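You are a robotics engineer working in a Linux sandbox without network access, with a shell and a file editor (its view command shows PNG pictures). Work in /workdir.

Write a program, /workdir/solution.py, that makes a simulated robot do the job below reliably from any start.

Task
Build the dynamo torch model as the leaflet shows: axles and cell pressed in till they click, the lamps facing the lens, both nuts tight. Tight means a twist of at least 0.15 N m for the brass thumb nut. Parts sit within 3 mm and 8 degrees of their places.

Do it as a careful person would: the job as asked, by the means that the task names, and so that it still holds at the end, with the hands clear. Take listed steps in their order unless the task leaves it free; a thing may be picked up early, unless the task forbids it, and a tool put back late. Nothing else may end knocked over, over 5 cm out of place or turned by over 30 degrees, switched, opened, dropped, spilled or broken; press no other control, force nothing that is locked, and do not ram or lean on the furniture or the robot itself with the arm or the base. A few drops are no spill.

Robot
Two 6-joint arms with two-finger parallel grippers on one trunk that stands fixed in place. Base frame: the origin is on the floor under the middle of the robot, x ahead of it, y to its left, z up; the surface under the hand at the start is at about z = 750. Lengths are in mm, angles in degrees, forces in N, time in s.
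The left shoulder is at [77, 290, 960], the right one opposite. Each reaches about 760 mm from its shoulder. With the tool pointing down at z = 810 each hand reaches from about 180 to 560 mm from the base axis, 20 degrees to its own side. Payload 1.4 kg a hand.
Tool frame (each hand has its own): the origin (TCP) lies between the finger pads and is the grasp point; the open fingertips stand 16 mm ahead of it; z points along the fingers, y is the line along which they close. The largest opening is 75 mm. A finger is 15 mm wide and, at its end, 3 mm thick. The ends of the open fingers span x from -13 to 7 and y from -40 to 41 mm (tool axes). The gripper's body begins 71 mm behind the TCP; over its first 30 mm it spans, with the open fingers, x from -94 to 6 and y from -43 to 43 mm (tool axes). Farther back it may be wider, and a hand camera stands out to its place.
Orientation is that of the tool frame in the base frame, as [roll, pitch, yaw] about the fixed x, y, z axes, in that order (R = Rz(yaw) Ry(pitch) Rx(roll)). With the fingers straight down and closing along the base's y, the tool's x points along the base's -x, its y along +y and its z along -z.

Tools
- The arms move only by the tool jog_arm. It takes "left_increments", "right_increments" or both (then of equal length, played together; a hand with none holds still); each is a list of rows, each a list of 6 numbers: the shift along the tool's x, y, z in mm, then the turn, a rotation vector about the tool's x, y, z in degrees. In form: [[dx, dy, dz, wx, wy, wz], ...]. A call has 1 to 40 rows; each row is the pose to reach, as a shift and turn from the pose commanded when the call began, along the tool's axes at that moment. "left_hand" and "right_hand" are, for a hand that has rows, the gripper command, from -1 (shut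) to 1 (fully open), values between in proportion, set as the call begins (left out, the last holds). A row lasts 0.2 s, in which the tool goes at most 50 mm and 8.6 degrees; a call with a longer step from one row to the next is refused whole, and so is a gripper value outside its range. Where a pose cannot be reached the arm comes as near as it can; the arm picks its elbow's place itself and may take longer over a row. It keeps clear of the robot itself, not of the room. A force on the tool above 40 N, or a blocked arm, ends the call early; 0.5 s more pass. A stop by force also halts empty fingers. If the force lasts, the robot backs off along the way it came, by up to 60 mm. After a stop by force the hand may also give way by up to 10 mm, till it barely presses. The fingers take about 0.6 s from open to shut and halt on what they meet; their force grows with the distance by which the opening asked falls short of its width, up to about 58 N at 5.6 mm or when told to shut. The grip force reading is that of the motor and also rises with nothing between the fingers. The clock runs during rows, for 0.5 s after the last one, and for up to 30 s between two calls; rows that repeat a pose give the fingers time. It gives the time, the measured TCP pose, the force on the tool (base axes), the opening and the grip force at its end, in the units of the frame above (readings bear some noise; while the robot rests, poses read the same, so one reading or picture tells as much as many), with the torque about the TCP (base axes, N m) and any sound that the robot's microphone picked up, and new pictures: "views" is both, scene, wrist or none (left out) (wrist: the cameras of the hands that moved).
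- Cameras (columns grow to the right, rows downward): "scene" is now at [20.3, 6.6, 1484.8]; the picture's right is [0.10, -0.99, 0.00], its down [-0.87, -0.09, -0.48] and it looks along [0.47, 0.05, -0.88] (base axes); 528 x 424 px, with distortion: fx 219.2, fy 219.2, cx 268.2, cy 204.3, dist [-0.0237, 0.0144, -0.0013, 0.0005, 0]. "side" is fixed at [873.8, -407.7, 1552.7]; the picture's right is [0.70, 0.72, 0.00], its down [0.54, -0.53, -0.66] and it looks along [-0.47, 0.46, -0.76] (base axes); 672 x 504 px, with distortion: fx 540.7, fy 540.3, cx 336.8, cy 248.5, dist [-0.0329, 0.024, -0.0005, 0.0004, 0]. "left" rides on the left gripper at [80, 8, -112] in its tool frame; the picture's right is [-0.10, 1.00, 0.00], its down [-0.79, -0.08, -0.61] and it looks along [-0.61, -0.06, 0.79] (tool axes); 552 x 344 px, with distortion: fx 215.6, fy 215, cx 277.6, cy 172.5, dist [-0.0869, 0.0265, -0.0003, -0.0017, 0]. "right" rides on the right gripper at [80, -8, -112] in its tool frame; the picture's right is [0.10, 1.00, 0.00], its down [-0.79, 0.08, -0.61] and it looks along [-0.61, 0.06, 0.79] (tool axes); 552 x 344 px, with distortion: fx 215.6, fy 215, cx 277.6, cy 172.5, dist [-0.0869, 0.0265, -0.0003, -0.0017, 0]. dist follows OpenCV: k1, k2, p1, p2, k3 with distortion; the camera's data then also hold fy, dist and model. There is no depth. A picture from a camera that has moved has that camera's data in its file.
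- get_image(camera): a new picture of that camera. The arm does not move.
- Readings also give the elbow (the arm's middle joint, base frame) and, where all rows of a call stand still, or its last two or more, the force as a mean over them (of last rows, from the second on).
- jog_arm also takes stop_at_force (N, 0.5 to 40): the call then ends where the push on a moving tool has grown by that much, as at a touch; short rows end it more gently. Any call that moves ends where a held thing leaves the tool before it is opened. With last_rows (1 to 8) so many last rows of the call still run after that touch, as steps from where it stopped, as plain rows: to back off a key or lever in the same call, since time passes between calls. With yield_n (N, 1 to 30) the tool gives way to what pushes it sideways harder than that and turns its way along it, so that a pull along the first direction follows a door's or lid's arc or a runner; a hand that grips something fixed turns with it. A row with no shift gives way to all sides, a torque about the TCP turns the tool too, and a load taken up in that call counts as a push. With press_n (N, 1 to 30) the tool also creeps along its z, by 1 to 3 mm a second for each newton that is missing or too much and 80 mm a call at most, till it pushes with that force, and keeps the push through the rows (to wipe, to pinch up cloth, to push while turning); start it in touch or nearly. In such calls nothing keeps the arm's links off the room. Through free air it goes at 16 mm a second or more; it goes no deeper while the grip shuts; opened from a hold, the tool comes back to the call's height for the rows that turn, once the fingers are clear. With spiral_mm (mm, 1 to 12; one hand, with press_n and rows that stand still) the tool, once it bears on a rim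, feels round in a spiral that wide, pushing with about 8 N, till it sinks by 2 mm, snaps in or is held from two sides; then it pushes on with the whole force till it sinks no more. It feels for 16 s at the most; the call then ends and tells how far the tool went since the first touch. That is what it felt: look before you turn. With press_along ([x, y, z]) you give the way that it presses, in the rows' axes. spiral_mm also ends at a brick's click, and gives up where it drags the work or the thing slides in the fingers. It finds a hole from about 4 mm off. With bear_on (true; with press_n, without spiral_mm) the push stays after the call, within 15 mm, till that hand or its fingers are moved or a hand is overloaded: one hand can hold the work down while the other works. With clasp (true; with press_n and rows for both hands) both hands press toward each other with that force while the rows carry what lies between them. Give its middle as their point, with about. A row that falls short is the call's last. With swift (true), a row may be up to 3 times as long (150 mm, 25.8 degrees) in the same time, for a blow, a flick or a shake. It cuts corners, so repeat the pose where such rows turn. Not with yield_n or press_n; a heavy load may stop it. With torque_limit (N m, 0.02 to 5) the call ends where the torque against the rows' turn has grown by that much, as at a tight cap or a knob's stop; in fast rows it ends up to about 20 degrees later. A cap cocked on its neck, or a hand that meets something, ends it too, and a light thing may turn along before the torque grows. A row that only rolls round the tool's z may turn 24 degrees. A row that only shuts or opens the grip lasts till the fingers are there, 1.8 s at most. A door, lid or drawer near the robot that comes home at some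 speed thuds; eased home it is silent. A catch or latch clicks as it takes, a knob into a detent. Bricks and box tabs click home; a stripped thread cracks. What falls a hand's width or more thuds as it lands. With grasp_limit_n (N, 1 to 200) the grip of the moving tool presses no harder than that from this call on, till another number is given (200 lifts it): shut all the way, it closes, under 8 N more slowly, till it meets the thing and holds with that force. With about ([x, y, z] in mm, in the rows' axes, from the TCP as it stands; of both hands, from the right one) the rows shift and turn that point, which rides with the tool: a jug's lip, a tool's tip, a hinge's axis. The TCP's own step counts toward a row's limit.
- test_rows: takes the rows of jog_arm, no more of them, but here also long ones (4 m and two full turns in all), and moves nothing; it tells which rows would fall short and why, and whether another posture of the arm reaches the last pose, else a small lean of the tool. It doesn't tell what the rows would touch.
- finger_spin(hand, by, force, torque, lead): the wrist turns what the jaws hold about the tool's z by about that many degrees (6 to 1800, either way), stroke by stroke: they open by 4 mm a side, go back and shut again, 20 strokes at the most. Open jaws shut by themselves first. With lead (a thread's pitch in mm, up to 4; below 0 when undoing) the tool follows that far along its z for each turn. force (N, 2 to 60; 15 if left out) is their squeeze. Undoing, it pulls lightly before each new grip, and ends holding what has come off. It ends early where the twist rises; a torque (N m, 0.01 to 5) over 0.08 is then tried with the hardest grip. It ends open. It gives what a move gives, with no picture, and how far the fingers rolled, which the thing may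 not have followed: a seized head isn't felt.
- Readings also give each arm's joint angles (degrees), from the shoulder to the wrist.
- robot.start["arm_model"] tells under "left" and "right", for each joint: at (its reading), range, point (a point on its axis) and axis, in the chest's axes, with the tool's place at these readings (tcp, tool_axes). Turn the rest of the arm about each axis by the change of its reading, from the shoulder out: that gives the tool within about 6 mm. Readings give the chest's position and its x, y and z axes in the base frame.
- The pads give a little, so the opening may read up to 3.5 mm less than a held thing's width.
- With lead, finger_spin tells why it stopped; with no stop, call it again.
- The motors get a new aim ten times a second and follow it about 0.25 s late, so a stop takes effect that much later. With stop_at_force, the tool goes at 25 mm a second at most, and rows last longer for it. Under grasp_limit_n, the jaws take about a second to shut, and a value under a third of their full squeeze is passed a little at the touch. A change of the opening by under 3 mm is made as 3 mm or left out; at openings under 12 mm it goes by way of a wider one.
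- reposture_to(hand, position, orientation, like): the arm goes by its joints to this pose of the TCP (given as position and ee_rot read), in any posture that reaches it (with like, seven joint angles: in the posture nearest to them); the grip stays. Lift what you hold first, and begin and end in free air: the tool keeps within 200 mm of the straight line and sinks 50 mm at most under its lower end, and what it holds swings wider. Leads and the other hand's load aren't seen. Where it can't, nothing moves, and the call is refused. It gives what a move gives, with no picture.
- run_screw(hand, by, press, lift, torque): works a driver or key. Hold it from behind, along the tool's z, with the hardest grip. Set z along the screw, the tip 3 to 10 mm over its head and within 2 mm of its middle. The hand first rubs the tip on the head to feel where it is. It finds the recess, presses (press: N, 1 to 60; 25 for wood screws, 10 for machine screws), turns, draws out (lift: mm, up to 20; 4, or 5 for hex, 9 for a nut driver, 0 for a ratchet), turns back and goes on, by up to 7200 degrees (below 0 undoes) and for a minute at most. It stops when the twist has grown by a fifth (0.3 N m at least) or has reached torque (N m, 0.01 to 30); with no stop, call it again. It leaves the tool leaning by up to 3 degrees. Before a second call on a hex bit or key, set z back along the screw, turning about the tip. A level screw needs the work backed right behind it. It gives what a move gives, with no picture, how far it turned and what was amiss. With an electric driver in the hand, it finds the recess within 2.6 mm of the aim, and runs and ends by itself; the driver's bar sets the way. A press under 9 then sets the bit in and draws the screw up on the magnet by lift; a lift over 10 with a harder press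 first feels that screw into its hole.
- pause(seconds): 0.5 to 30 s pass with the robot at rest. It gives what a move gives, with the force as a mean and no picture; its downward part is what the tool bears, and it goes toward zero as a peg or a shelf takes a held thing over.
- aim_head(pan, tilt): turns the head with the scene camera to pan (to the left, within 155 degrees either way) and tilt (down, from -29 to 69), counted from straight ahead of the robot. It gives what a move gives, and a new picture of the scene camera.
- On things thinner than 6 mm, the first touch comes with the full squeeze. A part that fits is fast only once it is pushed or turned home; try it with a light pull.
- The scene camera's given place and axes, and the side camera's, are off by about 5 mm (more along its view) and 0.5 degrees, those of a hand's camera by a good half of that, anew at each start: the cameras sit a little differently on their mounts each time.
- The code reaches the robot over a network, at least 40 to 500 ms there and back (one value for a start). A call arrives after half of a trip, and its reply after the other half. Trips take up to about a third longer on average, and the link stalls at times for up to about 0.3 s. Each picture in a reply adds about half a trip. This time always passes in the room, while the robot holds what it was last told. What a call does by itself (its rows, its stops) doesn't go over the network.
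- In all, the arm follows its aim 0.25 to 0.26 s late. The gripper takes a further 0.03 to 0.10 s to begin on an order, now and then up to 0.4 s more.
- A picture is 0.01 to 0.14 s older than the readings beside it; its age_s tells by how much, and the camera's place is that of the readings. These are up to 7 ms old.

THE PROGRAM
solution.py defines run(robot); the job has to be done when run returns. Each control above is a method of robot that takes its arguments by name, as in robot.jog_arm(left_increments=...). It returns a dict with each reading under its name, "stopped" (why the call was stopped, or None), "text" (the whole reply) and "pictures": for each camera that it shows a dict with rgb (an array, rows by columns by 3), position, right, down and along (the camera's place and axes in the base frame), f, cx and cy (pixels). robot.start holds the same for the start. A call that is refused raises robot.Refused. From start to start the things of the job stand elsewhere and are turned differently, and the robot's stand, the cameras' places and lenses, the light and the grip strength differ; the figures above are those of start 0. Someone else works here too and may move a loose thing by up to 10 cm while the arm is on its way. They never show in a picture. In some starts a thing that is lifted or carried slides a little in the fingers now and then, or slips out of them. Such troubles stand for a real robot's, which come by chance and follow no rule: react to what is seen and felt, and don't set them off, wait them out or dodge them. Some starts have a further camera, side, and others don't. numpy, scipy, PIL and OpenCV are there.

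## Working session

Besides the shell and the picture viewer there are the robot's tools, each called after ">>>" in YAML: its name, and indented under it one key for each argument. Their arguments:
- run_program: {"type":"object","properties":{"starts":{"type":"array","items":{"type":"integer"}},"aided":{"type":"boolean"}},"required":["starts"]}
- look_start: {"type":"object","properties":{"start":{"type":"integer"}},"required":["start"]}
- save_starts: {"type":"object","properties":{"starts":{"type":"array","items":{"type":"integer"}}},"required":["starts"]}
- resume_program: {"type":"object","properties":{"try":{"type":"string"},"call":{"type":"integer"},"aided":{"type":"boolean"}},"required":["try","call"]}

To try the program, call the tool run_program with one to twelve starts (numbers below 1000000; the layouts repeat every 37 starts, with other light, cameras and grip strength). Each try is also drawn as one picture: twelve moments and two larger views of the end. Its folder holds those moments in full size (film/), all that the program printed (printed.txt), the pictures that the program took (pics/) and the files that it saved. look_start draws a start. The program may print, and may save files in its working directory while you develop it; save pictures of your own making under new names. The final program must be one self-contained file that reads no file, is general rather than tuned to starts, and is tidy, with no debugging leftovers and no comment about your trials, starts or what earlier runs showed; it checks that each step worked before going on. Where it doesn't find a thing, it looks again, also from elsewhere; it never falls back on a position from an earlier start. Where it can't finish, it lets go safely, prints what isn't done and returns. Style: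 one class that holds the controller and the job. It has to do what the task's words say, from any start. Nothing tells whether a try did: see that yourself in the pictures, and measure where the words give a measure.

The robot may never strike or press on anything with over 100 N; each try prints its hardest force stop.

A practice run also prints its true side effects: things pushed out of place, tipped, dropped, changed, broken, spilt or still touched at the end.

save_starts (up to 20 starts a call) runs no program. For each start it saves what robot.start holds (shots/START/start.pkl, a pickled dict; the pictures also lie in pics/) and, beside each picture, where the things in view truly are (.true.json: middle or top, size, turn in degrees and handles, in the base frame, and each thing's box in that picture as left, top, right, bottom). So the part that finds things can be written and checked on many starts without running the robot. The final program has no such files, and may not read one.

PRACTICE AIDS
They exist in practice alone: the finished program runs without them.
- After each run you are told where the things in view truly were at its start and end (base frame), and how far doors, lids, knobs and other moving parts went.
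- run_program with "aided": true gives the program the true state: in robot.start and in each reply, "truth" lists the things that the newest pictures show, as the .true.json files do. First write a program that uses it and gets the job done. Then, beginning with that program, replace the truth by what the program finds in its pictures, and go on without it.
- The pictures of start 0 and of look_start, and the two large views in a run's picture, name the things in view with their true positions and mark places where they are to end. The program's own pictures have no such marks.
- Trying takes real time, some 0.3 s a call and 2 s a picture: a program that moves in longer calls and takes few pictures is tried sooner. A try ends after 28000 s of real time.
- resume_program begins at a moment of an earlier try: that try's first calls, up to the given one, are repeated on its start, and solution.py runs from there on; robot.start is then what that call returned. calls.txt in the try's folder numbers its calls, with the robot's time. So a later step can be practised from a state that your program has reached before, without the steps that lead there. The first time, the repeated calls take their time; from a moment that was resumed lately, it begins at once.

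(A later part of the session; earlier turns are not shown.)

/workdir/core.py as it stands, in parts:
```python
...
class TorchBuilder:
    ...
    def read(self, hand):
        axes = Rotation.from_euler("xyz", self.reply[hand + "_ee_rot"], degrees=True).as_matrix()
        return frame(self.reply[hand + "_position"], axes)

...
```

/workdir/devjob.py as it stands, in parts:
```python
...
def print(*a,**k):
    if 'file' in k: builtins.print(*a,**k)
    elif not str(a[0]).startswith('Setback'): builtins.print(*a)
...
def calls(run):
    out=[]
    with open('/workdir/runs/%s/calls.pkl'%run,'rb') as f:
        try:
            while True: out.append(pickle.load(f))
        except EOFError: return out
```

```bash
cd /workdir; sed -n 1,237p src/g_parts.py
```

```text
# ---------------------------------------------------------------- finding parts

LEVELS = (5, 11, 19, 33)
GROUNDS = (TABLE, BOARD[0], CASE[0], CASE[1])


def tint(colours):
    """A colour's hue and saturation, whatever its brightness."""
    logs = np.log(np.asarray(colours, np.float32) + 15)
    return logs[..., ::2] - logs[..., 1:2]


def board_gain(views, board, case):
    """The gains that make a camera show the board in its standard colour."""
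    grid = carry(board, make_grid((0, 0), (150, 360), 8))
    bare = (np.abs(carry(inverse(case), grid)[..., :2]) > (170, 95)).any(-1)
    seen = []
    for view in views:
        pixels = project(view, grid)
        shown = in_sight(view, pixels) & bare
        if shown.sum() > 50:
            seen.append(np.percentile(sample(view, pixels)[shown] / view.gain, 75, axis=0))
    return (COLOURS["board"] / np.median(seen, axis=0)).astype(np.float32)


def strangeness(view, solids):
    """At every other pixel: how unlike the bare ground it is (0 to 1), or NaN where a known thing covers it."""
    rows, columns = view.rgb.shape[:2]
    pixels = np.stack(np.meshgrid(np.arange(0.5, columns, 2), np.arange(0.5, rows, 2)), -1)
    _, which, normal = cast(solids, view.pose[:3, 3], rays_of(view, pixels.reshape(-1, 2)))
    ground = np.array([COLOURS[solid.colour] for solid, _ in solids], np.float32)[which]
    bare = (normal[:, 2] > 0.9) & np.array([any(solid is g for g in GROUNDS) for solid, _ in solids])[which]
    ground, bare = ground.reshape(pixels.shape[:2] + (3,)), bare.reshape(pixels.shape[:2])
    colours = sample(view, pixels)
    light = np.log((colours.sum(-1) + 30) / (ground.sum(-1) + 30))
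    grain = cv2.morphologyEx(light, cv2.MORPH_GRADIENT, np.ones((3, 3), np.uint8))
    hue = length(tint(colours) - tint(ground)) - np.maximum(0.08, 0.4 * length(tint(ground)))
    strange = np.maximum.reduce([hue / 0.12, (-light - 0.6) / 0.5, np.minimum((grain - 0.08) / 0.2, 0.8)])
    bare = cv2.erode((bare & in_sight(view, pixels, 0)).astype(np.uint8), np.ones((3, 3), np.uint8)) > 0
    return np.where(bare, np.clip(strange, 0, 1), np.nan).astype(np.float32)


def evidence(views, solids, grid):
    """For points at several levels over a grid: how much all pictures agree on a thing there, and its colour."""
    points = np.concatenate([grid + Z * level for level in LEVELS])
    total, seen, colour = 0, 0.3, 0
    for view in views:
        pixels = project(view, points)
        strange = cv2.remap(strangeness(view, solids), (pixels / 2 - 0.25).astype(np.float32), None, cv2.INTER_NEAREST,
                            borderValue=np.nan)
        weight = np.isfinite(strange) * np.minimum(280 / length(points - view.pose[:3, 3]), 1) ** 3
        strange = weight * np.nan_to_num(strange)
        total, seen, colour = total + strange, seen + weight, colour + strange[..., None] * sample(view, pixels)
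    shape = (len(LEVELS),) + grid.shape[:2]
    return (total / seen).reshape(shape), (colour / (total[..., None] + 1e-6)).reshape(shape + (3,))


def likeness(colours, name):
    """How much colours are like a named one (0 to 1)."""
    wanted = np.array(COLOURS["silver" if name == "steel" else name], np.float32)
    vivid = length(tint(wanted))
    hue = length(tint(colours) - tint(wanted)) / (0.15 + 0.35 * vivid + 0.1 * (name == "black"))
    light = np.log((colours.sum(-1) + 60) / (wanted.sum() + 60)) / (0.4 if name == "black" else 0.8)
    return np.exp(-(hue ** 2 + (np.maximum(light, 0) if name == "black" else light) ** 2) / 2)


def likely_places(kind, strange, colour, grid, count):
    """The places on a grid that look most like a kind of part; long streaks are edges and shadows."""
    cell = length(grid[1, 0, :2] - grid[0, 0, :2])
    merit = (strange ** 2 * likeness(colour, kind.colour)).max(0).astype(np.float32)
    streak, smooth = int((2 * kind.radius + 25) / cell), cv2.GaussianBlur(merit, None, 0.8)
    merit = smooth - np.maximum(*(cv2.morphologyEx(smooth, cv2.MORPH_OPEN, np.ones(size, np.uint8))
                                  for size in ((1, streak), (streak, 1))))
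    merit = cv2.GaussianBlur(merit, None, min(0.4 * kind.radius, 0.5 * kind.radius ** 0.8 + 2) / cell)
    places = []
    for _ in range(count):
        best = np.unravel_index(merit.argmax(), merit.shape)
        if merit[best] > 0.004:
            places.append(grid[best])
        merit[length(grid[..., :2] - grid[best][:2]) < 0.7 * kind.radius + 10] = 0
    return places


def settled(kind, axes, middles, ground):
    """The poses in which a part with these axes touches the ground, with its middle over each place."""
    offsets = (kind.points - kind.middle) @ axes.T
    points = middles[:, None] * (1, 1, 0) + offsets
    lift = (height_at(ground, points) - points[..., 2]).max(1)
    return frames(middles * (1, 1, 0) + lift[:, None] * Z - axes @ kind.middle, axes)


def attitudes(kind, place, ground):
    """The ways in which a part could rest at a place: flat, or leaning from the edge of what it lies on."""
    ring = np.c_[arc(0.8 * kind.radius, 0, 345, 24), np.zeros(24)]
    slope = height_at(ground, place + ring) @ ring / length(ring).sum()
    leans = [np.eye(3)]
    if 0.6 < length(slope) < 6 and kind.radius < 50:
        leans += [turn(np.cross(unit(slope), Z) * angle) for angle in (18, 34)]
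    for axes in kind.attitudes:
        period = 180 if len(kind.twins + kind.lookalikes) > 2 else 360
        for yaw in [0] if kind.round and abs(axes[2, 2]) > 0.9 else np.arange(0, period, 15 if kind.radius < 50 else 7.5):
            for lean in leans[:3 if kind.round and abs(axes[2, 2]) > 0.9 else 2]:
                yield lean @ turn(Z * yaw) @ axes


def colour_match(views, kind, pose, around):
    """How much the pictures show a part's own colours where it should be (0 to 1)."""
    own, match, count = placed(kind.shape, pose), 0.0, 1e-6
    points = carry(pose, kind.middle + (kind.points - kind.middle) * 0.85)[::1 + len(kind.points) // 80]
    for view in views:
        eye, pixels = view.pose[:3, 3], project(view, points)
        which = cast(own + list(around) + view.solids, eye, unit(points - eye))[1]
        colours = sample(view, pixels[None])[0]
        for number, (solid, _) in enumerate(own):
            shown = (which == number) & in_sight(view, pixels)
            match += 0.7 * shown.sum() if solid.colour == "steel" else likeness(colours[shown], solid.colour).sum()
            count += shown.sum()
    return match / count


def tooth_match(views, kind, pose):
    """How clearly the pictures show a pinion's smooth face and the teeth along its axis (-1 to 1)."""
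    ring, radius = np.c_[arc(1, 0, 355, 72), np.zeros(72)], kind.holds[0].width / 2
    rings = np.array([r * ring + share * kind.height * Z for r, share in ((7, 0), (7, 1), (radius, 0.3), (radius, 0.7))])
    rough, smooth = 0.3, 0.3
    for view in views:
        pixels, eye = project(view, carry(pose, rings)), unit(carry(inverse(pose), view.pose[:3, 3]) - kind.middle)
        light = np.log(sample(view, pixels).sum(-1) + 45)
        round_about, side = np.abs(light - np.roll(light, 2, 1)), (ring @ eye > 0.3) & in_sight(view, pixels[2:]).all(0)
        rough += round_about[2:, side].sum() / 2
        smooth += np.abs(light[2] - light[3])[side].sum()
        if abs(eye[2]) > 0.4 and in_sight(view, pixels[:2]).all():
            face = round_about[int(eye[2] > 0)]
            rough, smooth = rough + 0.04 * len(face) * abs(eye[2]), smooth + face.sum() * abs(eye[2])
    return (rough - smooth) / (rough + smooth)


def nearest_views(views, point, count):
    """The closest pictures of a point, from directions that differ."""
    around = point + 18 * np.array([X, -X, Y, -Y])
    left = [view for view in views if in_sight(view, project(view, around)).sum() >= 3
            and angle_between(point - view.pose[:3, 3], view.pose[:3, 2]) < 48
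            and not blocked(STAND, np.eye(4), view.pose[None, :3, 3], point[None], 3).any()]
    chosen = []
    while left and len(chosen) < count:
        def merit(view):
            sight = view.pose[:3, 3] - point
            return 3 * min([angle_between(sight, v.pose[:3, 3] - point) for v in chosen] + [30]) - length(sight)
        chosen.append(left.pop(int(np.argmax([merit(view) for view in left]))))
    return chosen


def near(solids, point, reach):
    """The solids that come within reach of a point."""
    def distance(solid, pose):
        local = carry(inverse(pose), point)
        return length(local - np.clip(local, solid.low, solid.high))

    return [item for item in solids if distance(*item) < reach]


def mark_evidence(views, kind, pose, around):
    """How surely the pictures show a part's marks where they should be (above 0), or their absence (below 0)."""
    total = 0.0
    for view in views:
        eye = view.pose[:3, 3]
        for mark in kind.marks:
            points = carry(pose, mark.points)
            sight, pixels = points - eye, project(view, points)
            facing = -unit(sight.mean(0)) @ pose[:3, :3] @ mark.normal
            if facing < 0.25 or not in_sight(view, pixels).all():
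                continue
            if (cast(around, eye, unit(sight))[0] < length(sight) - 1).mean() < 0.1:
                contrast = np.sqrt((np.abs(mark.weights @ np.log(sample(view, pixels[None])[0] + 15)) ** 2).mean())
                weight = min(1, 2.5 * (facing - 0.2)) * min(1, 240 / length(sight[0])) ** 3
                total += weight * np.clip(1.5 * (contrast / mark.contrast - 1), -1, 1)
    return total


def refine(views, kind, pose, around, spread=(4, 4, 2, 8, 8, 10), spans=(4, 3, 2, 2)):
    """Fits a part to the pictures and rates the fit; good pictures of the right part give a merit of about 1."""
    middle = frame(kind.middle)
    fit = fit_shape(views, rebased(kind.shape, inverse(middle)), pose @ middle, spread, around, spans)
    if kind.round:
        fit.pose = fit.pose @ flat(0, 0, 0, turn_of(inverse(fit.pose) @ pose)[2])
    fit.pose = fit.pose @ inverse(middle)
    match = colour_match(views, kind, fit.pose, around)
    fit.merit = (fit.share + 2 * fit.weakest) / 2.8 / kind.clarity * min(1, match / 0.55)
    fit.merit *= min(1, fit.count / (10 + 10 * min(len(views), 3)))
    if kind.toothed:
        fit.merit *= min(0.9 + 0.9 * tooth_match(views, kind, fit.pose), 1.15)
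    return fit


def rested(kind, pose, ground):
    """The pose in which a part would lie flat on the ground, if it is near to one."""
    up, middle = pose[2, :3], carry(pose, kind.middle)
    ups = np.array([side * axes[2] for axes in kind.attitudes for side in (1, -1)[:len(kind.twins + kind.lookalikes) - 1]])
    if kind.round:
        ups = np.c_[length(ups[:, :2])[:, None] * unit(up[:2]), ups[:, 2]]
    tilts = np.cross(ups @ pose[:3, :3].T, Z)
    best = np.argmax(ups @ up)
    level = settled(kind, turn(unit(tilts[best]) * angle_between(ups[best], up)) @ pose[:3, :3], middle[None], ground)[0]
    floating = carry(level, kind.points)[:, 2].min() - height_at(ground, middle) > 1
    if angle_between(ups[best], up) < 14 and abs(carry(level, kind.middle)[2] - middle[2]) < 4.5 and not floating:
        return level


def measure(views, kind, pose, around, ground):
    """The fit of a part, lying flat if the pictures allow it, and the way round that its marks show."""
    fit = refine(views, kind, pose, around, spans=(4, 3, 2, 2) if kind.radius < 50 else (6, 4, 3, 2, 2))
    level = rested(kind, fit.pose, ground)
    flat_fit = level is not None and refine(views, kind, level, around, (3, 3, 0.4, 0.01, 0.01, 8), (3, 2, 2))
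    if flat_fit and (flat_fit.merit > 0.78 * fit.merit or length(gap(level, fit.pose)[3:]) < 3):
        fit = flat_fit
    fit.level, points = fit is flat_fit, carry(fit.pose, kind.points)
    fit.merit *= np.clip(1.4 - (height_at(ground, points) - points[:, 2]).mean(where=points[:, 2] < points[:, 2].min() + 2) / 5, 0.4, 1)
    ways = sorted(((mark_evidence(views, kind, fit.pose @ other, around) + 0.2 * (fit.pose @ other)[2, 2], k)
                   for k, other in enumerate(kind.lookalikes)), reverse=True)
    fit.pose, fit.lead = fit.pose @ kind.lookalikes[ways[0][1]], ways[0][0] - ways[1][0] if kind.marks else np.inf
    return fit


def recognise(views, kind, place, solids, ground):
    """The best fit of a part that rests near a place."""
    views, around = nearest_views(views, place + 10 * Z, 3), near(solids, place, kind.radius + 90)
    middles, guesses = place + make_grid((0, 0), [7 + 0.4 * kind.radius] * 2, 2 + kind.radius / 25).reshape(-1, 3), []
    for axes in attitudes(kind, place, ground):
        poses = settled(kind, axes, middles, ground)
        pose = poses[len(poses) // 2]
        scores = scan(views, kind.shape, pose, poses[:, :3, 3] - pose[:3, 3], around, 1.2 + kind.radius / 25)
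        pose = poses[scores.argmax()]
        guesses.append((scores.max() + (0.4 * tooth_match(views, kind, pose) if kind.toothed else 0), pose))
    guesses.sort(key=lambda guess: -guess[0])
    return max((measure(views, kind, pose, around, ground) for _, pose in guesses[:4]), key=lambda fit: fit.merit)
```

```bash
cd /workdir; cat src/d_models.py
```

```text
# ---------------------------------------------------------------- the things of the job (mm)

TABLE_TOP, BOARD_TOP = 750.0, 760.0
METAL = (np.nan, np.nan, np.nan)
COLOURS = dict(table=(200, 200, 200), board=(215, 195, 155), brown=(144, 112, 86), blue=(76, 119, 179), steel=METAL,
               orange=(225, 115, 65), black=(55, 55, 58), white=(225, 225, 225), copper=(175, 100, 55),
               grey=(80, 80, 84), yellow=(195, 170, 90), red=(190, 50, 45), green=(55, 135, 70),
               amber=(205, 188, 120), glass=(125, 165, 170), brass=(190, 145, 45), hand=(45, 45, 47),
               hole=(60, 58, 55), silver=(170, 170, 170))

# The case's frame: x toward the lens, y away from the lever's side, z up from what it stands on.
FLOOR = 26.0
HOLE_A, HOLE_B, HOLE_LEVER = (-70.3, 17.1), (-18.0, 31.7), (15.2, -24.0)
STUDS, CELL_RING = ((-128.8, 12.4), (62.35, 12.4)), (30.2, 40.4)


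def disc(radius, z0, z1, colour, bore=0.0, at=(0.0, 0.0)):
    return prism(circle(radius, *at), z0, z1, colour, [circle(bore, *at)] if bore else [])


def block(x0, x1, y0, y1, z0, z1, colour, wall=0.0, spacing=2.0):
    hollow = [oblong(x0 + wall, x1 - wall, y0 + wall, y1 - wall)] if wall else []
    return prism(oblong(x0, x1, y0, y1), z0, z1, colour, hollow, spacing=spacing)


def case_shape():
    outer, inner = oblong(-145.8, 145.8, -42.9, 67.7, 14.1), oblong(-142.7, 142.7, -39.8, 64.6, 10.9)
    rim = np.vstack([[4.2, -42.9], outer, [-75.6, -42.9], [-75.6, -39.8], inner[::-1], [4.2, -39.8]])
    holes = [circle(4.3, *at) for at in (HOLE_A, HOLE_B, HOLE_LEVER)]
    return [block(-155, 155, -78, 78, 2.4, FLOOR - 8, "brown", spacing=3),
            prism(outer, FLOOR - 8, FLOOR, "blue", holes, spacing=3),
            prism(rim, FLOOR, FLOOR + 8.6, "blue", spacing=3),
            block(42.5, 74.2, -34.8, -13.4, FLOOR, FLOOR + 8.1, "blue", 2.6, 3),
            *(block(x0, x1, -16.1, 40.8, FLOOR, FLOOR + 10.9, "blue", 2.6, 3)
              for x0, x1 in ((77.0, 94.0), (99.1, 126.0), (128.3, 140.0))),
            disc(14.7, FLOOR, FLOOR + 7.7, "blue", 11.8, CELL_RING),
            *(disc(2.9, FLOOR, FLOOR + 64.5, "steel", at=at) for at in STUDS),
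            *(disc(2.7, FLOOR - 8, FLOOR + 10.8, "steel", at=at) for at in ((-85.4, -47.7), (-82.8, -70.7)))]


CASE = case_shape()

# The board's frame lies on its top, with the axes of the robot's base when it stands square.
CUPS = ((132, -215), (132, -270), (132, -325))
BOARD = [block(-163, 177, -378, 378, -10, 0, "board", spacing=6),
         *(disc(8.6, 0, 16, "board", 5.6, at) for at in CUPS),
         *(disc(2.5, 0, 10, "board", at=(67, y)) for y in (-215, -270)),
         *(block(-46.7, 10.7, y - half, y + half, 0, 9, "board", 2.4)
           for y, half in ((-210, 8.4), (-275, 13.5), (-340, 6))),
         *(block(105, 169, y - 4, y + 4, 0, 14, "board") for y in (-60, 60))]
CLUTTER = [block(70, 300, -680, -433, -10, 16, "board"), block(-110, 90, -660, -455, -10, 50, "red"),
           block(235, 420, 255, 460, -10, 70, "orange"), block(280, 600, -900, 900, -10, 500, "white")]
TABLE = block(-205, 235, -445, 460, -30, -10, "table", spacing=6)
BLANKET = block(-230, 235, -430, 460, 0, 52, "table", spacing=50)
STAND = block(-200, 166, -435, 435, 805, 866, "black", spacing=50)
OVERHANG = 12.0
COLUMNS = [disc(radius, 866, 1500, "black", at=(x, y)) for radius, x, y in ((78, 60, -300), (95, 0, 0), (78, 60, 300))]


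# A part's frame lies in the middle of its underside, with the axes of the case when it is fitted.
SIDEWAYS = frame(axes=np.array([Y, Z, X]).T)
HALF_TURN, UPSIDE_DOWN = turn(Z * 180), turn(Y * 180)
ON_SIDE, ON_FACE = turn(X * 90), turn(Y * 90)
LEVER_HANDLE = flat(0, 0, 0, 199.5)


def stub(radius, x0, x1, colour, y, z):
    return prism(circle(radius, y, z), x0, x1, colour, pose=SIDEWAYS)


def arc(radius, first, last, count):
    angle = np.radians(np.linspace(first, last, count))
    return radius * np.c_[np.cos(angle), np.sin(angle)]


def lever_shape():
    outline = np.vstack([arc(11.6, 37, 323, 16), arc(69.5, -5.8, -53.2, 9), arc(83.2, -53.2, -4.8, 9),
                         arc(7, -90, 90, 7) + (118.4, 0)])
    return [prism(outline, 0, 10, "orange", [circle(4.1)], LEVER_HANDLE)]


def surface_points(shape, spacing):
    """Points on the rims and sides of a shape."""
    points = []
    for solid in shape:
        rim = solid.rim[::max(1, round(spacing / solid.spacing))]
        for z in np.linspace(solid.low[2], solid.high[2], 2 + int((solid.high[2] - solid.low[2]) / (2 * spacing))):
            points.append(carry(solid.pose, np.c_[rim, np.full(len(rim), z)]))
    return np.vstack(points)


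def make_kind(name, shape, holds, round=False, twins=(), lookalikes=(), marks=(), lying=(), colour=None, bore=0.0,
              clarity=0.75, body=None):
    """A kind of part.

    holds are the places where it can be pinched. twins are the turns that leave it the same, lookalikes those that
    only its marks tell apart, and lying those that bring it to its other ways of resting. clarity is the share of
    its edges that good pictures show. body is its solid core, where teeth make it look wider.
    """
    points = surface_points(body or shape, 4 if len(shape[0].rim) < 150 else 8)
    middle = (points.min(0) + points.max(0)) / 2

    def about_middle(turns):
        return [frame(middle - axes @ middle, axes) for axes in (np.eye(3), *turns)]

    return Record(name=name, shape=shape, holds=holds, round=round, points=points, middle=middle, marks=marks,
                  height=points[:, 2].max(), radius=length(points - middle).max(), twins=about_middle(twins),
                  lookalikes=about_middle(lookalikes), attitudes=[np.eye(3), *lying], colour=colour or shape[0].colour,
                  rests=[axes @ other for axes in (np.eye(3), *lying) if np.abs(axes).max(0).min() > 0.99
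                         for other in (np.eye(3), *lookalikes)],
                  bore=bore, clarity=clarity, toothed=bool(body), grips=None)


def spot_mark(pose, inner, outer, contrast):
    """A round spot on the face whose normal is the pose's z: a ring within it differs from a ring round it."""
    rings = np.vstack([arc(radius, 0, 330, 12) for radius in (inner, outer)])
    return Record(points=carry(pose, np.c_[rings, np.zeros(24)]), weights=np.repeat([1, -1], 12) / 12,
                  normal=pose[:3, 2], contrast=contrast)


def rib_mark(pose, halves, period, contrast):
    """Ribs that run along y on the face whose normal is the pose's z."""
    x, y = (values.ravel() for values in np.meshgrid(*(np.linspace(-half, half, 4 * half + 1) for half in halves)))
    wave = np.exp(2j * np.pi * x / period) * np.cos(0.5 * np.pi * x / halves[0])
    return Record(points=carry(pose, np.c_[x, y, 0 * x]), weights=2 * (wave - wave.mean()) / np.abs(wave).sum(),
                  normal=pose[:3, 2], contrast=contrast)


def hold(width, axis, across, heights, pose=None):
    """Two faces that lie a width apart along x or y: their extent the other way, and upward."""
    return Record(width=width, across=across, heights=heights,
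                  pose=(np.eye(4) if pose is None else pose) @ flat(0, 0, 0, 90 * (axis == "x")))


def wheel(name, radius, height, colour, bore=0.0, shape=None, clarity=0.75, teeth=0.0):
    return make_kind(name, shape or [disc(radius + teeth, 0, height, colour, bore)],
                     [hold(2 * radius, "y", (0, 0), (0, height))], round=True, twins=[UPSIDE_DOWN],
                     lying=[ON_FACE] * (radius < 20), colour=colour, bore=bore, clarity=clarity,
                     body=[disc(radius, 0, height, colour)] if teeth else None)


def box_holds(length_x, length_y, height):
    return [hold(length_x, "x", (-length_y / 2, length_y / 2), (0, height)),
            hold(length_y, "y", (-length_x / 2, length_x / 2), (0, height))]


AXLE = wheel("axle", 4, 54, "steel", shape=[disc(3.6, 0, 54, "steel")], clarity=0.62)
AXLE_END = [disc(3.6, 38, 54, "steel")]
COIL = wheel("coil", 22, 11, "copper", 4.1, [disc(22, 0, 1.6, "grey"), disc(20, 1.6, 9.4, "copper"),
                                             disc(22, 9.4, 11, "grey", 4.1), disc(18.2, -0.05, 11.05, "copper", 8.8)])
BLACK_PINION = wheel("black pinion", 11.4, 24, "black", 4.3, clarity=0.62, teeth=1.5)
WHITE_PINION = wheel("white pinion", 11.2, 14, "white", 4.3, clarity=0.58, teeth=1.5)
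FLYWHEEL = wheel("flywheel", 26.8, 12, "steel", 4.1)
SLEEVE = wheel("sleeve", 7.9, 48, "black", 3.3)
LEVER = make_kind("lever", lever_shape(), [hold(14, "y", (14, 66), (0, 10), LEVER_HANDLE),
                                           hold(14, "y", (86, 118), (0, 10), LEVER_HANDLE)],
                  lying=[UPSIDE_DOWN], bore=4.1)
GEAR = make_kind("yellow gear", [disc(43.2, 0, 8.3, "yellow"), disc(11.1, 8.3, 19, "yellow", 4.1)],
                 [hold(22, "y", (0, 0), (8.3, 19))], round=True, bore=4.1, clarity=0.5)
SWITCH = make_kind("switch", [block(-12, 12, -7, 7, 0, 20.3, "red")], box_holds(24, 14, 20), twins=[HALF_TURN],
                   lookalikes=[UPSIDE_DOWN], marks=[rib_mark(frame((0, 0, 20.3)), (10, 4), 4.2, 0.012)],
                   lying=[ON_SIDE, ON_FACE])
CELL = make_kind("cell", [disc(10.8, 0, 23.5, "green"), disc(7.3, 23.5, 24.5, "steel")],
                 [hold(22, "y", (0, 0), (0, 23.5))], round=True, lookalikes=[UPSIDE_DOWN],
                 marks=[spot_mark(frame((0, 0, 24)), 3.5, 9, 0.17)], lying=[ON_FACE])
LAMP_BOARD = make_kind("lamp board", [block(-4.9, 4.9, -25, 25, 0, 11.7, "black"),
                                      block(-1.5, 1.5, -25, 25, 11.7, 40, "green"),
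                                      *(stub(3.9, 1.5, 11, "white", y, 24.7) for y in (-15, 0, 15))],
                       [hold(50, "y", (-1.5, 1.5), (0, 40))], lying=[ON_FACE, ON_FACE.T], colour="green", clarity=0.6)
REFLECTOR = make_kind("reflector", [block(-10, 10, -25, 25, 0, 36, "steel")], box_holds(20, 50, 36),
                      lookalikes=[HALF_TURN, UPSIDE_DOWN, HALF_TURN @ UPSIDE_DOWN], lying=[ON_FACE],
                      marks=[spot_mark(frame((10 * side, y, 24.4), turn(Y * 90 * side)), inner, outer, 0.2)
                             for side, inner, outer in ((1, 4.8, 7.8), (-1, 1.2, 5)) for y in (-15, 0, 15)])
LENS = make_kind("lens", [block(-2.5, 2.5, -25, 25, 0, 40, "amber")], box_holds(5, 50, 40),
                 twins=[HALF_TURN, UPSIDE_DOWN, HALF_TURN @ UPSIDE_DOWN], lying=[ON_FACE], clarity=0.62)
COVER = make_kind("cover", [prism(oblong(-110, 110, -27, 27, 12), 0, 5, "glass", [circle(3.5, x) for x in (-95.5, 95.5)])],
                  [hold(54, "y", (-60, 60), (0, 5))], twins=[HALF_TURN, UPSIDE_DOWN, HALF_TURN @ UPSIDE_DOWN],
                  clarity=0.62)
NUT = make_kind("nut", [disc(12, 6, 15, "brass", 3), disc(5.5, 0, 6, "brass", 3)], [hold(24, "y", (0, 0), (6, 15))],
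                round=True, lying=[turn(Y * 42), ON_FACE, UPSIDE_DOWN], bore=3.0, clarity=0.68)


def make_step(kind, place, z, travel, click=False):
    """One part's place in the case's frame; it is guided over the last millimetres of its travel down to it."""
    span = 0 if kind.round or kind is LEVER else np.abs(kind.points[:, :2]).max()
    return Record(kind=kind, seat=frame((*place, z)), travel=travel, click=click, span=span, part=None, done=False,
                  rocks=z + travel == AXLE_TOP)


AXLE_TOP, STUD_TOP, COVER_TOP, THREAD = FLOOR + 46, FLOOR + 64.5, FLOOR + 53, 5.0
LEAFLET = [*((AXLE, hole, FLOOR - 8, 8, True) for hole in (HOLE_A, HOLE_B, HOLE_LEVER)),
           *((kind, hole, z, AXLE_TOP - z) for kind, hole, z in (
               (COIL, HOLE_B, FLOOR), (BLACK_PINION, HOLE_A, FLOOR), (LEVER, HOLE_LEVER, FLOOR),
               (FLYWHEEL, HOLE_B, FLOOR + 11), (GEAR, HOLE_A, FLOOR + 24), (WHITE_PINION, HOLE_B, FLOOR + 23))),
           (SWITCH, (58.35, -24.1), FLOOR, 8.1), (CELL, CELL_RING, FLOOR, 7.7, True),
           *((kind, (x, 12.35), FLOOR, 10.9) for kind, x in ((LAMP_BOARD, 85.5), (REFLECTOR, 112.55), (LENS, 134.15))),
           *((SLEEVE, stud, FLOOR, STUD_TOP - FLOOR) for stud in STUDS),
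           (COVER, np.mean(STUDS, 0), FLOOR + 48, STUD_TOP - FLOOR - 48),
           *((NUT, stud, COVER_TOP + THREAD, STUD_TOP - COVER_TOP - THREAD) for stud in STUDS)]

# The holders on the board, and the order in which loose parts are looked for: the most distinct ones first.
HOLDERS = [*((AXLE, flat(*cup, 0)) for cup in CUPS), (LENS, flat(-18, -340, 0, -90)), (COVER, flat(137, 0, 14, -90))]
SEARCH_ORDER = [COVER, LEVER, GEAR, COIL, SWITCH, CELL, LAMP_BOARD, NUT, LENS, BLACK_PINION, SLEEVE, WHITE_PINION,
                FLYWHEEL, REFLECTOR, AXLE]
[ctx7] batch 044 = first 12-start aided batch with tolerant() harness
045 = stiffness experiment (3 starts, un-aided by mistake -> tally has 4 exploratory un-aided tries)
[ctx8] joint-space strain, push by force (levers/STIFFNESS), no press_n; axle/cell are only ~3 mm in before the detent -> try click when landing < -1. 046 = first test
```

```bash
cd /workdir; cat > t80.py <<'E'
import sys
exec(open('/workdir/devjob.py').read())
run,a,b_=sys.argv[1],int(sys.argv[2]),int(sys.argv[3]); names=sys.argv[4:]
for n,k,arg,o in calls(run):
    if a<=n<=b_:
        h='left' if 'left_increments' in arg else 'right'
        r=arg.get(h+'_increments',[[0]*6])
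        print(n,k,len(r),np.round(r[-1],1),np.round(o[h+'_position'],1),np.round(o[h+'_ee_rot'],1),o[h+'_wrist_force'],o[h+'_gripper_width'],[(t['name'][:9],t['centre'],t.get('tilt',0)) for t in o.get('truth',[]) if any(x in t['name'] for x in names)])
E
python t80.py 046_start0 398 420 flywheel axle | cut -c1-260
```

```text
Traceback (most recent call last):
  File "/workdir/t80.py", line 8, in <module>
    print(n,k,len(r),np.round(r[-1],1),np.round(o[h+'_position'],1),np.round(o[h+'_ee_rot'],1),o[h+'_wrist_force'],o[h+'_gripper_width'],[(t['name'][:9],t['centre'],t.get('tilt',0)) for t in o.get('truth',[]) if any(x in t['name'] for x in names)])
                                                ~^^^^^^^^^^^^^^^
KeyError: 'right_position'
```

```bash
cd /workdir; cat > t80.py <<'E'
import sys
exec(open('/workdir/devjob.py').read())
run,a,b_=sys.argv[1],int(sys.argv[2]),int(sys.argv[3]); names=sys.argv[4:]
for n,k,arg,o in calls(run):
    if a<=n<=b_:
        h='left' if 'left_increments' in arg else 'right'
        tr=[(t['name'][:9],t['centre'],t.get('tilt',0)) for t in o.get('truth',[]) if any(x in t['name'] for x in names)]
        if k!='jog_arm': print(n,k,tr); continue
        r=arg.get(h+'_increments',[[0]*6])
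        print(n,len(r),np.round(r[-1],1),np.round(o[h+'_position'],1),np.round(o[h+'_ee_rot'],1),o[h+'_wrist_force'],o[h+'_gripper_width'],tr or '')
E
python t80.py 046_start0 396 446 flywheel axle | cut -c1-200; grep -n "flywheel" runs/046_start0/log.txt | head -3; tail -3 runs/046_start0/calls.txt | cut -c1-200
```

```text
396 get_image [('model fly', [418.0, 48.0, 856.0], 13), ('steel axl', [431.0, 80.0, 805.0], 0), ('steel axl', [471.0, 165.0, 805.0], 0)]
397 5 [81.8 -5.8 50.5 -9.7 -2.3 -7.3] [475.2 100.  867. ] [177.6 -24.1  45.2] [-0.9, -0.2, -1.0] 51.5 [('model fly', [480.0, 112.0, 844.0], 1), ('steel axl', [431.0, 80.0, 805.0], 0), ('steel axl', [4
398 get_image [('model fly', [480.0, 112.0, 844.0], 1), ('steel axl', [431.0, 80.0, 805.0], 0), ('steel axl', [471.0, 165.0, 805.0], 0)]
399 2 [ 1.   0.5  2.6 -0.4 -0.1 -0.6] [476.9 100.7 866.1] [176.9 -23.9  46.2] [0.5, 0.7, 0.0] 51.5 [('model fly', [482.0, 113.0, 843.0], 1), ('steel axl', [431.0, 80.0, 805.0], 0), ('steel axl', [471.
400 2 [-0.1 -0.   2.1 -0.2 -0.   0. ] [478.6 100.5 865.1] [176.3 -23.8  46.2] [0.3, -0.8, -0.5] 51.5 [('model fly', [484.0, 112.0, 841.0], 1), ('steel axl', [431.0, 80.0, 805.0], 0), ('steel axl', [47
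401 2 [-0.8 -0.9  1.8  0.2  0.   0. ] [477.9 100.9 862.4] [176.3 -23.7  46.3] [-0.7, -1.3, -0.7] 51.5 [('model fly', [483.0, 113.0, 839.0], 1), ('steel axl', [431.0, 80.0, 805.0], 0), ('steel axl', [4
402 2 [-0.7 -0.4  1.9  0.2  0.1  0.1] [477.8 101.4 861.2] [176.4 -23.9  46.2] [-0.6, -0.4, -0.5] 51.5 [('model fly', [483.0, 113.0, 838.0], 1), ('steel axl', [431.0, 80.0, 805.0], 0), ('steel axl', [4
403 2 [-1.  -0.   1.8  0.1 -0.   0. ] [478.  100.9 860.2] [176.2 -23.9  46.2] [-0.4, -0.1, -0.4] 51.5 [('model fly', [484.0, 113.0, 837.0], 1), ('steel axl', [431.0, 80.0, 805.0], 0), ('steel axl', [4
404 2 [-1.1 -0.3  1.7  0.3 -0.   0. ] [477.1 100.1 857.9] [176.7 -23.8  46. ] [-0.7, 0.2, 0.2] 51.5 [('model fly', [483.0, 113.0, 835.0], 1), ('steel axl', [431.0, 80.0, 805.0], 0), ('steel axl', [471
405 2 [-1.   0.   1.7 -0.1  0.   0. ] [477.7 101.1 856.1] [176.7 -23.8  46.1] [0.1, -0.1, -0.9] 51.5 [('model fly', [483.0, 113.0, 833.0], 1), ('steel axl', [431.0, 80.0, 805.0], 0), ('steel axl', [47
406 2 [-0.8 -0.1  1.8 -0.   0.  -0. ] [477.8 100.9 855.3] [176.6 -23.8  46.1] [-0.9, -0.8, -0.3] 51.5 [('model fly', [483.0, 113.0, 832.0], 1), ('steel axl', [431.0, 80.0, 805.0], 0), ('steel axl', [4
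407 2 [-2.7 -0.7  5.3  0.   0.  -0. ] [477.5 100.7 850.1] [176.4 -23.8  46.2] [-0.5, -0.3, 0.0] 51.5 [('model fly', [483.0, 113.0, 827.0], 1), ('steel axl', [431.0, 80.0, 805.0], 0), ('steel axl', [47
408 2 [-2.8 -0.7  5.3  0.1  0.   0. ] [477.7 100.7 845.9] [176.5 -23.8  46.2] [-1.1, 0.6, 1.9] 51.5 [('model fly', [483.0, 113.0, 823.0], 1), ('steel axl', [431.0, 80.0, 805.0], 0), ('steel axl', [471
409 2 [-2.9 -0.8  5.2  0.   0.   0. ] [476.7  99.3 845.5] [176.2 -24.1  46.3] [-2.8, 0.3, 3.5] 51.5 [('model fly', [483.0, 113.0, 823.0], 1), ('steel axl', [431.0, 80.0, 805.0], 0), ('steel axl', [471
410 2 [-8.1 -5.7  5.5  1.2 -1.5  0.6] [476.3  99.6 844.9] [176.  -24.   46.7] [-1.5, 1.5, 6.1] 51.5 [('model fly', [483.0, 113.0, 823.0], 1), ('steel axl', [431.0, 80.0, 805.0], 0), ('steel axl', [471
411 2 [-7.3 -5.4  5.9  1.2 -1.5  0.7] [475.6  98.8 843.7] [175.6 -23.6  46.9] [-1.5, 0.7, 9.5] 51.5 [('model fly', [483.0, 113.0, 822.0], 1), ('steel axl', [431.0, 80.0, 805.0], 0), ('steel axl', [472
412 2 [-1.7 -0.5  2.   0.3  0.1  0.3] [475.2  98.3 843.4] [175.4 -23.6  47. ] [-1.7, 1.9, 9.2] 51.5 [('model fly', [483.0, 113.0, 822.0], 1), ('steel axl', [431.0, 80.0, 805.0], 0), ('steel axl', [472
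413 3 [ 20.7  12.4 -29.   -3.9   2.6  -2.4] [476.3 100.2 845.9] [175.3 -23.9  47.1] [1.1, -0.9, -1.1] 51.5 [('model fly', [483.0, 114.0, 822.0], 1), ('steel axl', [431.0, 80.0, 805.0], 0), ('steel axl
414 37 [-3.3 -0.6  7.2 -0.  -0.  -0. ] [475.7 100.6 843.2] [175.5 -23.7  46.3] [-1.3, 1.2, -0.4] 51.5 [('model fly', [482.0, 114.0, 820.0], 1), ('steel axl', [430.0, 79.0, 805.0], 0), ('steel axl', [4
415 2 [-3.3 -1.7  5.1  0.4  0.1  0. ] [475.2  99.2 842.5] [175.7 -23.7  46.2] [-2.5, 3.2, 2.3] 51.2 [('model fly', [482.0, 114.0, 820.0], 1), ('steel axl', [430.0, 79.0, 805.0], 0), ('steel axl', [471
416 2 [-8.1 -6.4  5.4  1.4 -1.3  0.6] [474.9  99.  842. ] [175.8 -23.5  46.1] [-1.8, 3.7, 4.4] 51.2 [('model fly', [482.0, 114.0, 820.0], 1), ('steel axl', [430.0, 79.0, 805.0], 0), ('steel axl', [471
417 2 [-7.4 -5.8  5.8  1.4 -1.2  0.5] [474.   98.8 841.4] [175.9 -23.4  46.2] [-2.7, 5.5, 6.2] 51.2 [('model fly', [482.0, 114.0, 820.0], 1), ('steel axl', [430.0, 79.0, 805.0], 0), ('steel axl', [471
418 3 [ 19.5  12.2 -27.1  -3.    1.9  -0.3] [475.2 100.  843.9] [176.  -23.6  45.9] [1.6, 0.5, -3.5] 51.5 [('model fly', [482.0, 114.0, 820.0], 1), ('steel axl', [430.0, 79.0, 805.0], 0), ('steel axl'
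419 37 [-3.3 -0.5  7.2 -0.  -0.  -0. ] [474.9  98.5 845.4] [175.5 -23.8  46.6] [0.1, -0.1, -0.6] 51.5 [('model fly', [481.0, 112.0, 822.0], 2), ('steel axl', [430.0, 79.0, 805.0], 0), ('steel axl', [4
420 2 [-2.8 -1.5  1.5  0.4 -0.   0.2] [474.3  97.9 844.5] [175.4 -23.8  46.5] [-0.5, 0.4, 0.1] 51.5 [('model fly', [481.0, 112.0, 821.0], 2), ('steel axl', [430.0, 79.0, 805.0], 0), ('steel axl', [471
421 2 [-2.6 -1.3  1.6  0.4 -0.   0.2] [474.1  97.5 844.4] [175.6 -23.8  46.4] [-1.2, 0.6, 2.0] 51.5 [('model fly', [481.0, 112.0, 821.0], 1), ('steel axl', [430.0, 79.0, 805.0], 0), ('steel axl', [471
422 2 [-7.9 -5.8  5.6  1.4 -1.4  0.6] [473.6  97.2 844. ] [175.9 -23.6  46.3] [0.4, 2.3, 2.5] 51.5 [('model fly', [481.0, 112.0, 821.0], 1), ('steel axl', [430.0, 79.0, 805.0], 0), ('steel axl', [471.
423 3 [ 15.9   9.3 -23.2  -2.1   1.4  -1.3] [473.6  97.3 854. ] [176.3 -23.5  46.4] [0.9, 0.3, -1.4] 51.5 [('model fly', [480.0, 112.0, 830.0], 1), ('steel axl', [430.0, 79.0, 805.0], 0), ('steel axl'
424 37 [-3.3 -0.4  7.3 -0.  -0.  -0. ] [473.6  96.5 851.2] [175.5 -23.9  46.9] [-0.1, -0.2, -1.6] 51.5 [('model fly', [480.0, 111.0, 827.0], 2), ('steel axl', [430.0, 79.0, 805.0], 0), ('steel axl', [
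425 2 [-3.4 -1.   5.1  0.3 -0.1  0.3] [473.7  96.1 849.2] [175.4 -24.   47. ] [-0.6, 0.8, 0.0] 51.5 [('model fly', [481.0, 111.0, 826.0], 2), ('steel axl', [430.0, 79.0, 805.0], 0), ('steel axl', [471
426 2 [-2.2 -1.1  1.8  0.3 -0.1  0.3] [473.9  95.9 847.6] [175.7 -24.1  46.6] [-0.2, 0.6, 0.3] 51.5 [('model fly', [481.0, 111.0, 824.0], 2), ('steel axl', [430.0, 79.0, 805.0], 0), ('steel axl', [471
427 2 [-1.8 -0.8  1.9  0.3 -0.1  0.2] [474.1  95.9 846.3] [176.1 -24.   46.2] [1.1, 2.1, 1.7] 51.5 [('model fly', [481.0, 111.0, 823.0], 2), ('steel axl', [430.0, 79.0, 805.0], 0), ('steel axl', [471.
428 2 [-1.6 -0.7  2.   0.2 -0.1  0. ] [474.   95.9 846. ] [176.  -24.   46.3] [0.0, 0.7, 3.9] 51.5 [('model fly', [481.0, 111.0, 823.0], 2), ('steel axl', [430.0, 79.0, 805.0], 0), ('steel axl', [471.
429 2 [-7.1 -5.3  6.   1.3 -1.5  0.5] [473.3  95.3 845.3] [176.  -23.9  46.4] [-0.4, 2.0, 4.0] 51.5 [('model fly', [481.0, 111.0, 823.0], 2), ('steel axl', [430.0, 79.0, 805.0], 0), ('steel axl', [471
430 2 [-7.  -4.9  6.   1.2 -1.4  0.6] [472.5  95.1 844.6] [176.1 -23.6  46.3] [-0.1, 2.7, 5.0] 51.5 [('model fly', [481.0, 111.0, 823.0], 2), ('steel axl', [430.0, 79.0, 805.0], 0), ('steel axl', [471
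431 3 [ 21.8  13.1 -29.3  -3.9   3.3  -1.7] [474.3  96.  847.7] [175.8 -24.1  46.6] [3.2, -1.6, -2.8] 51.5 [('model fly', [481.0, 111.0, 823.0], 2), ('steel axl', [430.0, 79.0, 805.0], 0), ('steel axl
432 37 [-3.3 -0.5  7.2 -0.  -0.  -0. ] [473.5  95.5 847.3] [175.  -24.1  47.3] [-0.8, 1.4, -0.8] 51.5 [('model fly', [481.0, 110.0, 824.0], 2), ('steel axl', [430.0, 79.0, 805.0], 0), ('steel axl', [4
433 2 [-3.8 -1.8  4.8  0.4 -0.2  0.4] [473.6  95.3 846.3] [175.2 -24.1  47.2] [-0.1, 1.0, 1.4] 51.5 [('model fly', [481.0, 110.0, 823.0], 2), ('steel axl', [430.0, 79.0, 805.0], 0), ('steel axl', [471
434 2 [-2.5 -1.8  1.5  0.4 -0.2  0.4] [473.6  95.2 846.4] [175.2 -24.3  47.1] [-0.8, 1.1, 2.7] 51.5 [('model fly', [481.0, 110.0, 823.0], 2), ('steel axl', [430.0, 79.0, 805.0], 0), ('steel axl', [471
435 2 [-7.8 -6.1  5.6  1.5 -1.6  0.8] [472.2  95.  845.1] [175.2 -24.1  47.1] [1.1, 1.5, 3.9] 51.5 [('model fly', [481.0, 110.0, 823.0], 2), ('steel axl', [430.0, 79.0, 805.0], 0), ('steel axl', [471.
436 2 [-2.  -1.2  1.8  0.4 -0.1  0.4] [471.8  95.2 844.9] [175.5 -24.1  46.9] [-1.5, 5.4, 3.8] 51.5 [('model fly', [481.0, 110.0, 823.0], 2), ('steel axl', [430.0, 79.0, 805.0], 0), ('steel axl', [471
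437 3 [ 18.1   9.  -25.7  -2.8   2.1  -2.2] [473.3  95.9 847.8] [175.2 -23.9  47.2] [3.9, 0.5, -4.7] 51.5 [('model fly', [481.0, 111.0, 823.0], 2), ('steel axl', [430.0, 79.0, 805.0], 0), ('steel axl'
438 37 [-3.3 -0.6  7.2 -0.  -0.  -0. ] [472.8  95.5 848.7] [174.6 -23.9  47.5] [1.4, 0.4, -1.9] 51.5 [('model fly', [480.0, 110.0, 825.0], 2), ('steel axl', [430.0, 79.0, 805.0], 0), ('steel axl', [47
439 2 [-3.9 -2.1  4.8  0.6 -0.1  0.5] [472.7  95.2 847.9] [174.7 -23.9  47.6] [1.1, 1.3, 0.1] 51.5 [('model fly', [480.0, 110.0, 825.0], 2), ('steel axl', [430.0, 79.0, 805.0], 0), ('steel axl', [471.
440 2 [-2.6 -2.1  1.5  0.5 -0.1  0.5] [471.9  94.9 847.8] [175.2 -24.7  47.1] [1.1, 0.7, 0.4] 51.5 [('model fly', [480.0, 110.0, 825.0], 3), ('steel axl', [430.0, 79.0, 805.0], 0), ('steel axl', [471.
441 2 [-8.1 -6.4  5.4  1.4 -1.8  0.8] [470.7  94.6 846.9] [175.2 -24.5  46.7] [3.2, -0.2, 0.2] 51.5 [('model fly', [480.0, 110.0, 824.0], 3), ('steel axl', [430.0, 79.0, 805.0], 0), ('steel axl', [471
442 2 [-2.2 -1.4  1.7  0.4 -0.3  0.2] [470.7  94.4 846.4] [175.4 -24.5  46.7] [1.6, 0.8, 1.5] 51.5 [('model fly', [480.0, 110.0, 824.0], 3), ('steel axl', [430.0, 79.0, 805.0], 0), ('steel axl', [471.
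443 4 [ 25.3  10.5 -43.   -3.    2.8  -1.6] [464.5  98.1 851.1] [177.8 -23.1  45.8] [3.4, -0.1, -8.5] 51.5 [('model fly', [471.0, 113.0, 826.0], 1), ('steel axl', [421.0, 79.0, 805.0], 0), ('steel axl
444 2 [-2.4 -0.3  5.4 -0.4  0.3 -0.1] [466.6  91.6 867.6] [175.5 -23.5  46.3] [0.9, -0.6, -0.6] 51.5 [('model fly', [473.0, 106.0, 844.0], 2), ('steel axl', [421.0, 79.0, 805.0], 0), ('steel axl', [45
445 3 [  8.1   7.3 -26.   -1.7   0.1  -0.3] [466.9  86.3 894.7] [173.9 -24.1  46.5] [1.1, 0.0, -0.1] 51.5 [('model fly', [474.0, 100.0, 870.0], 3), ('steel axl', [421.0, 79.0, 805.0], 0), ('steel axl'
446 2 [ 0.  0.  0.  0. -0.  0.] [467.1  86.5 894.6] [173.9 -24.1  46.5] [1.0, 0.5, -1.3] 51.5 [('model fly', [474.0, 100.0, 870.0], 3), ('steel axl', [421.0, 79.0, 805.0], 0), ('steel axl', [458.0, 16
78:02:37 #239 t374 cpu15 STEP 6 flywheel try 0
79:#239 PLAN flywheel left SEAT merit 3.3 w54 pitch 23 -> 23 tcp [-5.  0. -8.] from [629. 305. 771.] to [484. 113. 809.] cpu 0.1
121:#445 SETBACK the flywheel did not go in
501 865.3 s jog_arm
502 866.6 s jog_arm
503 868.0 s jog_arm
```

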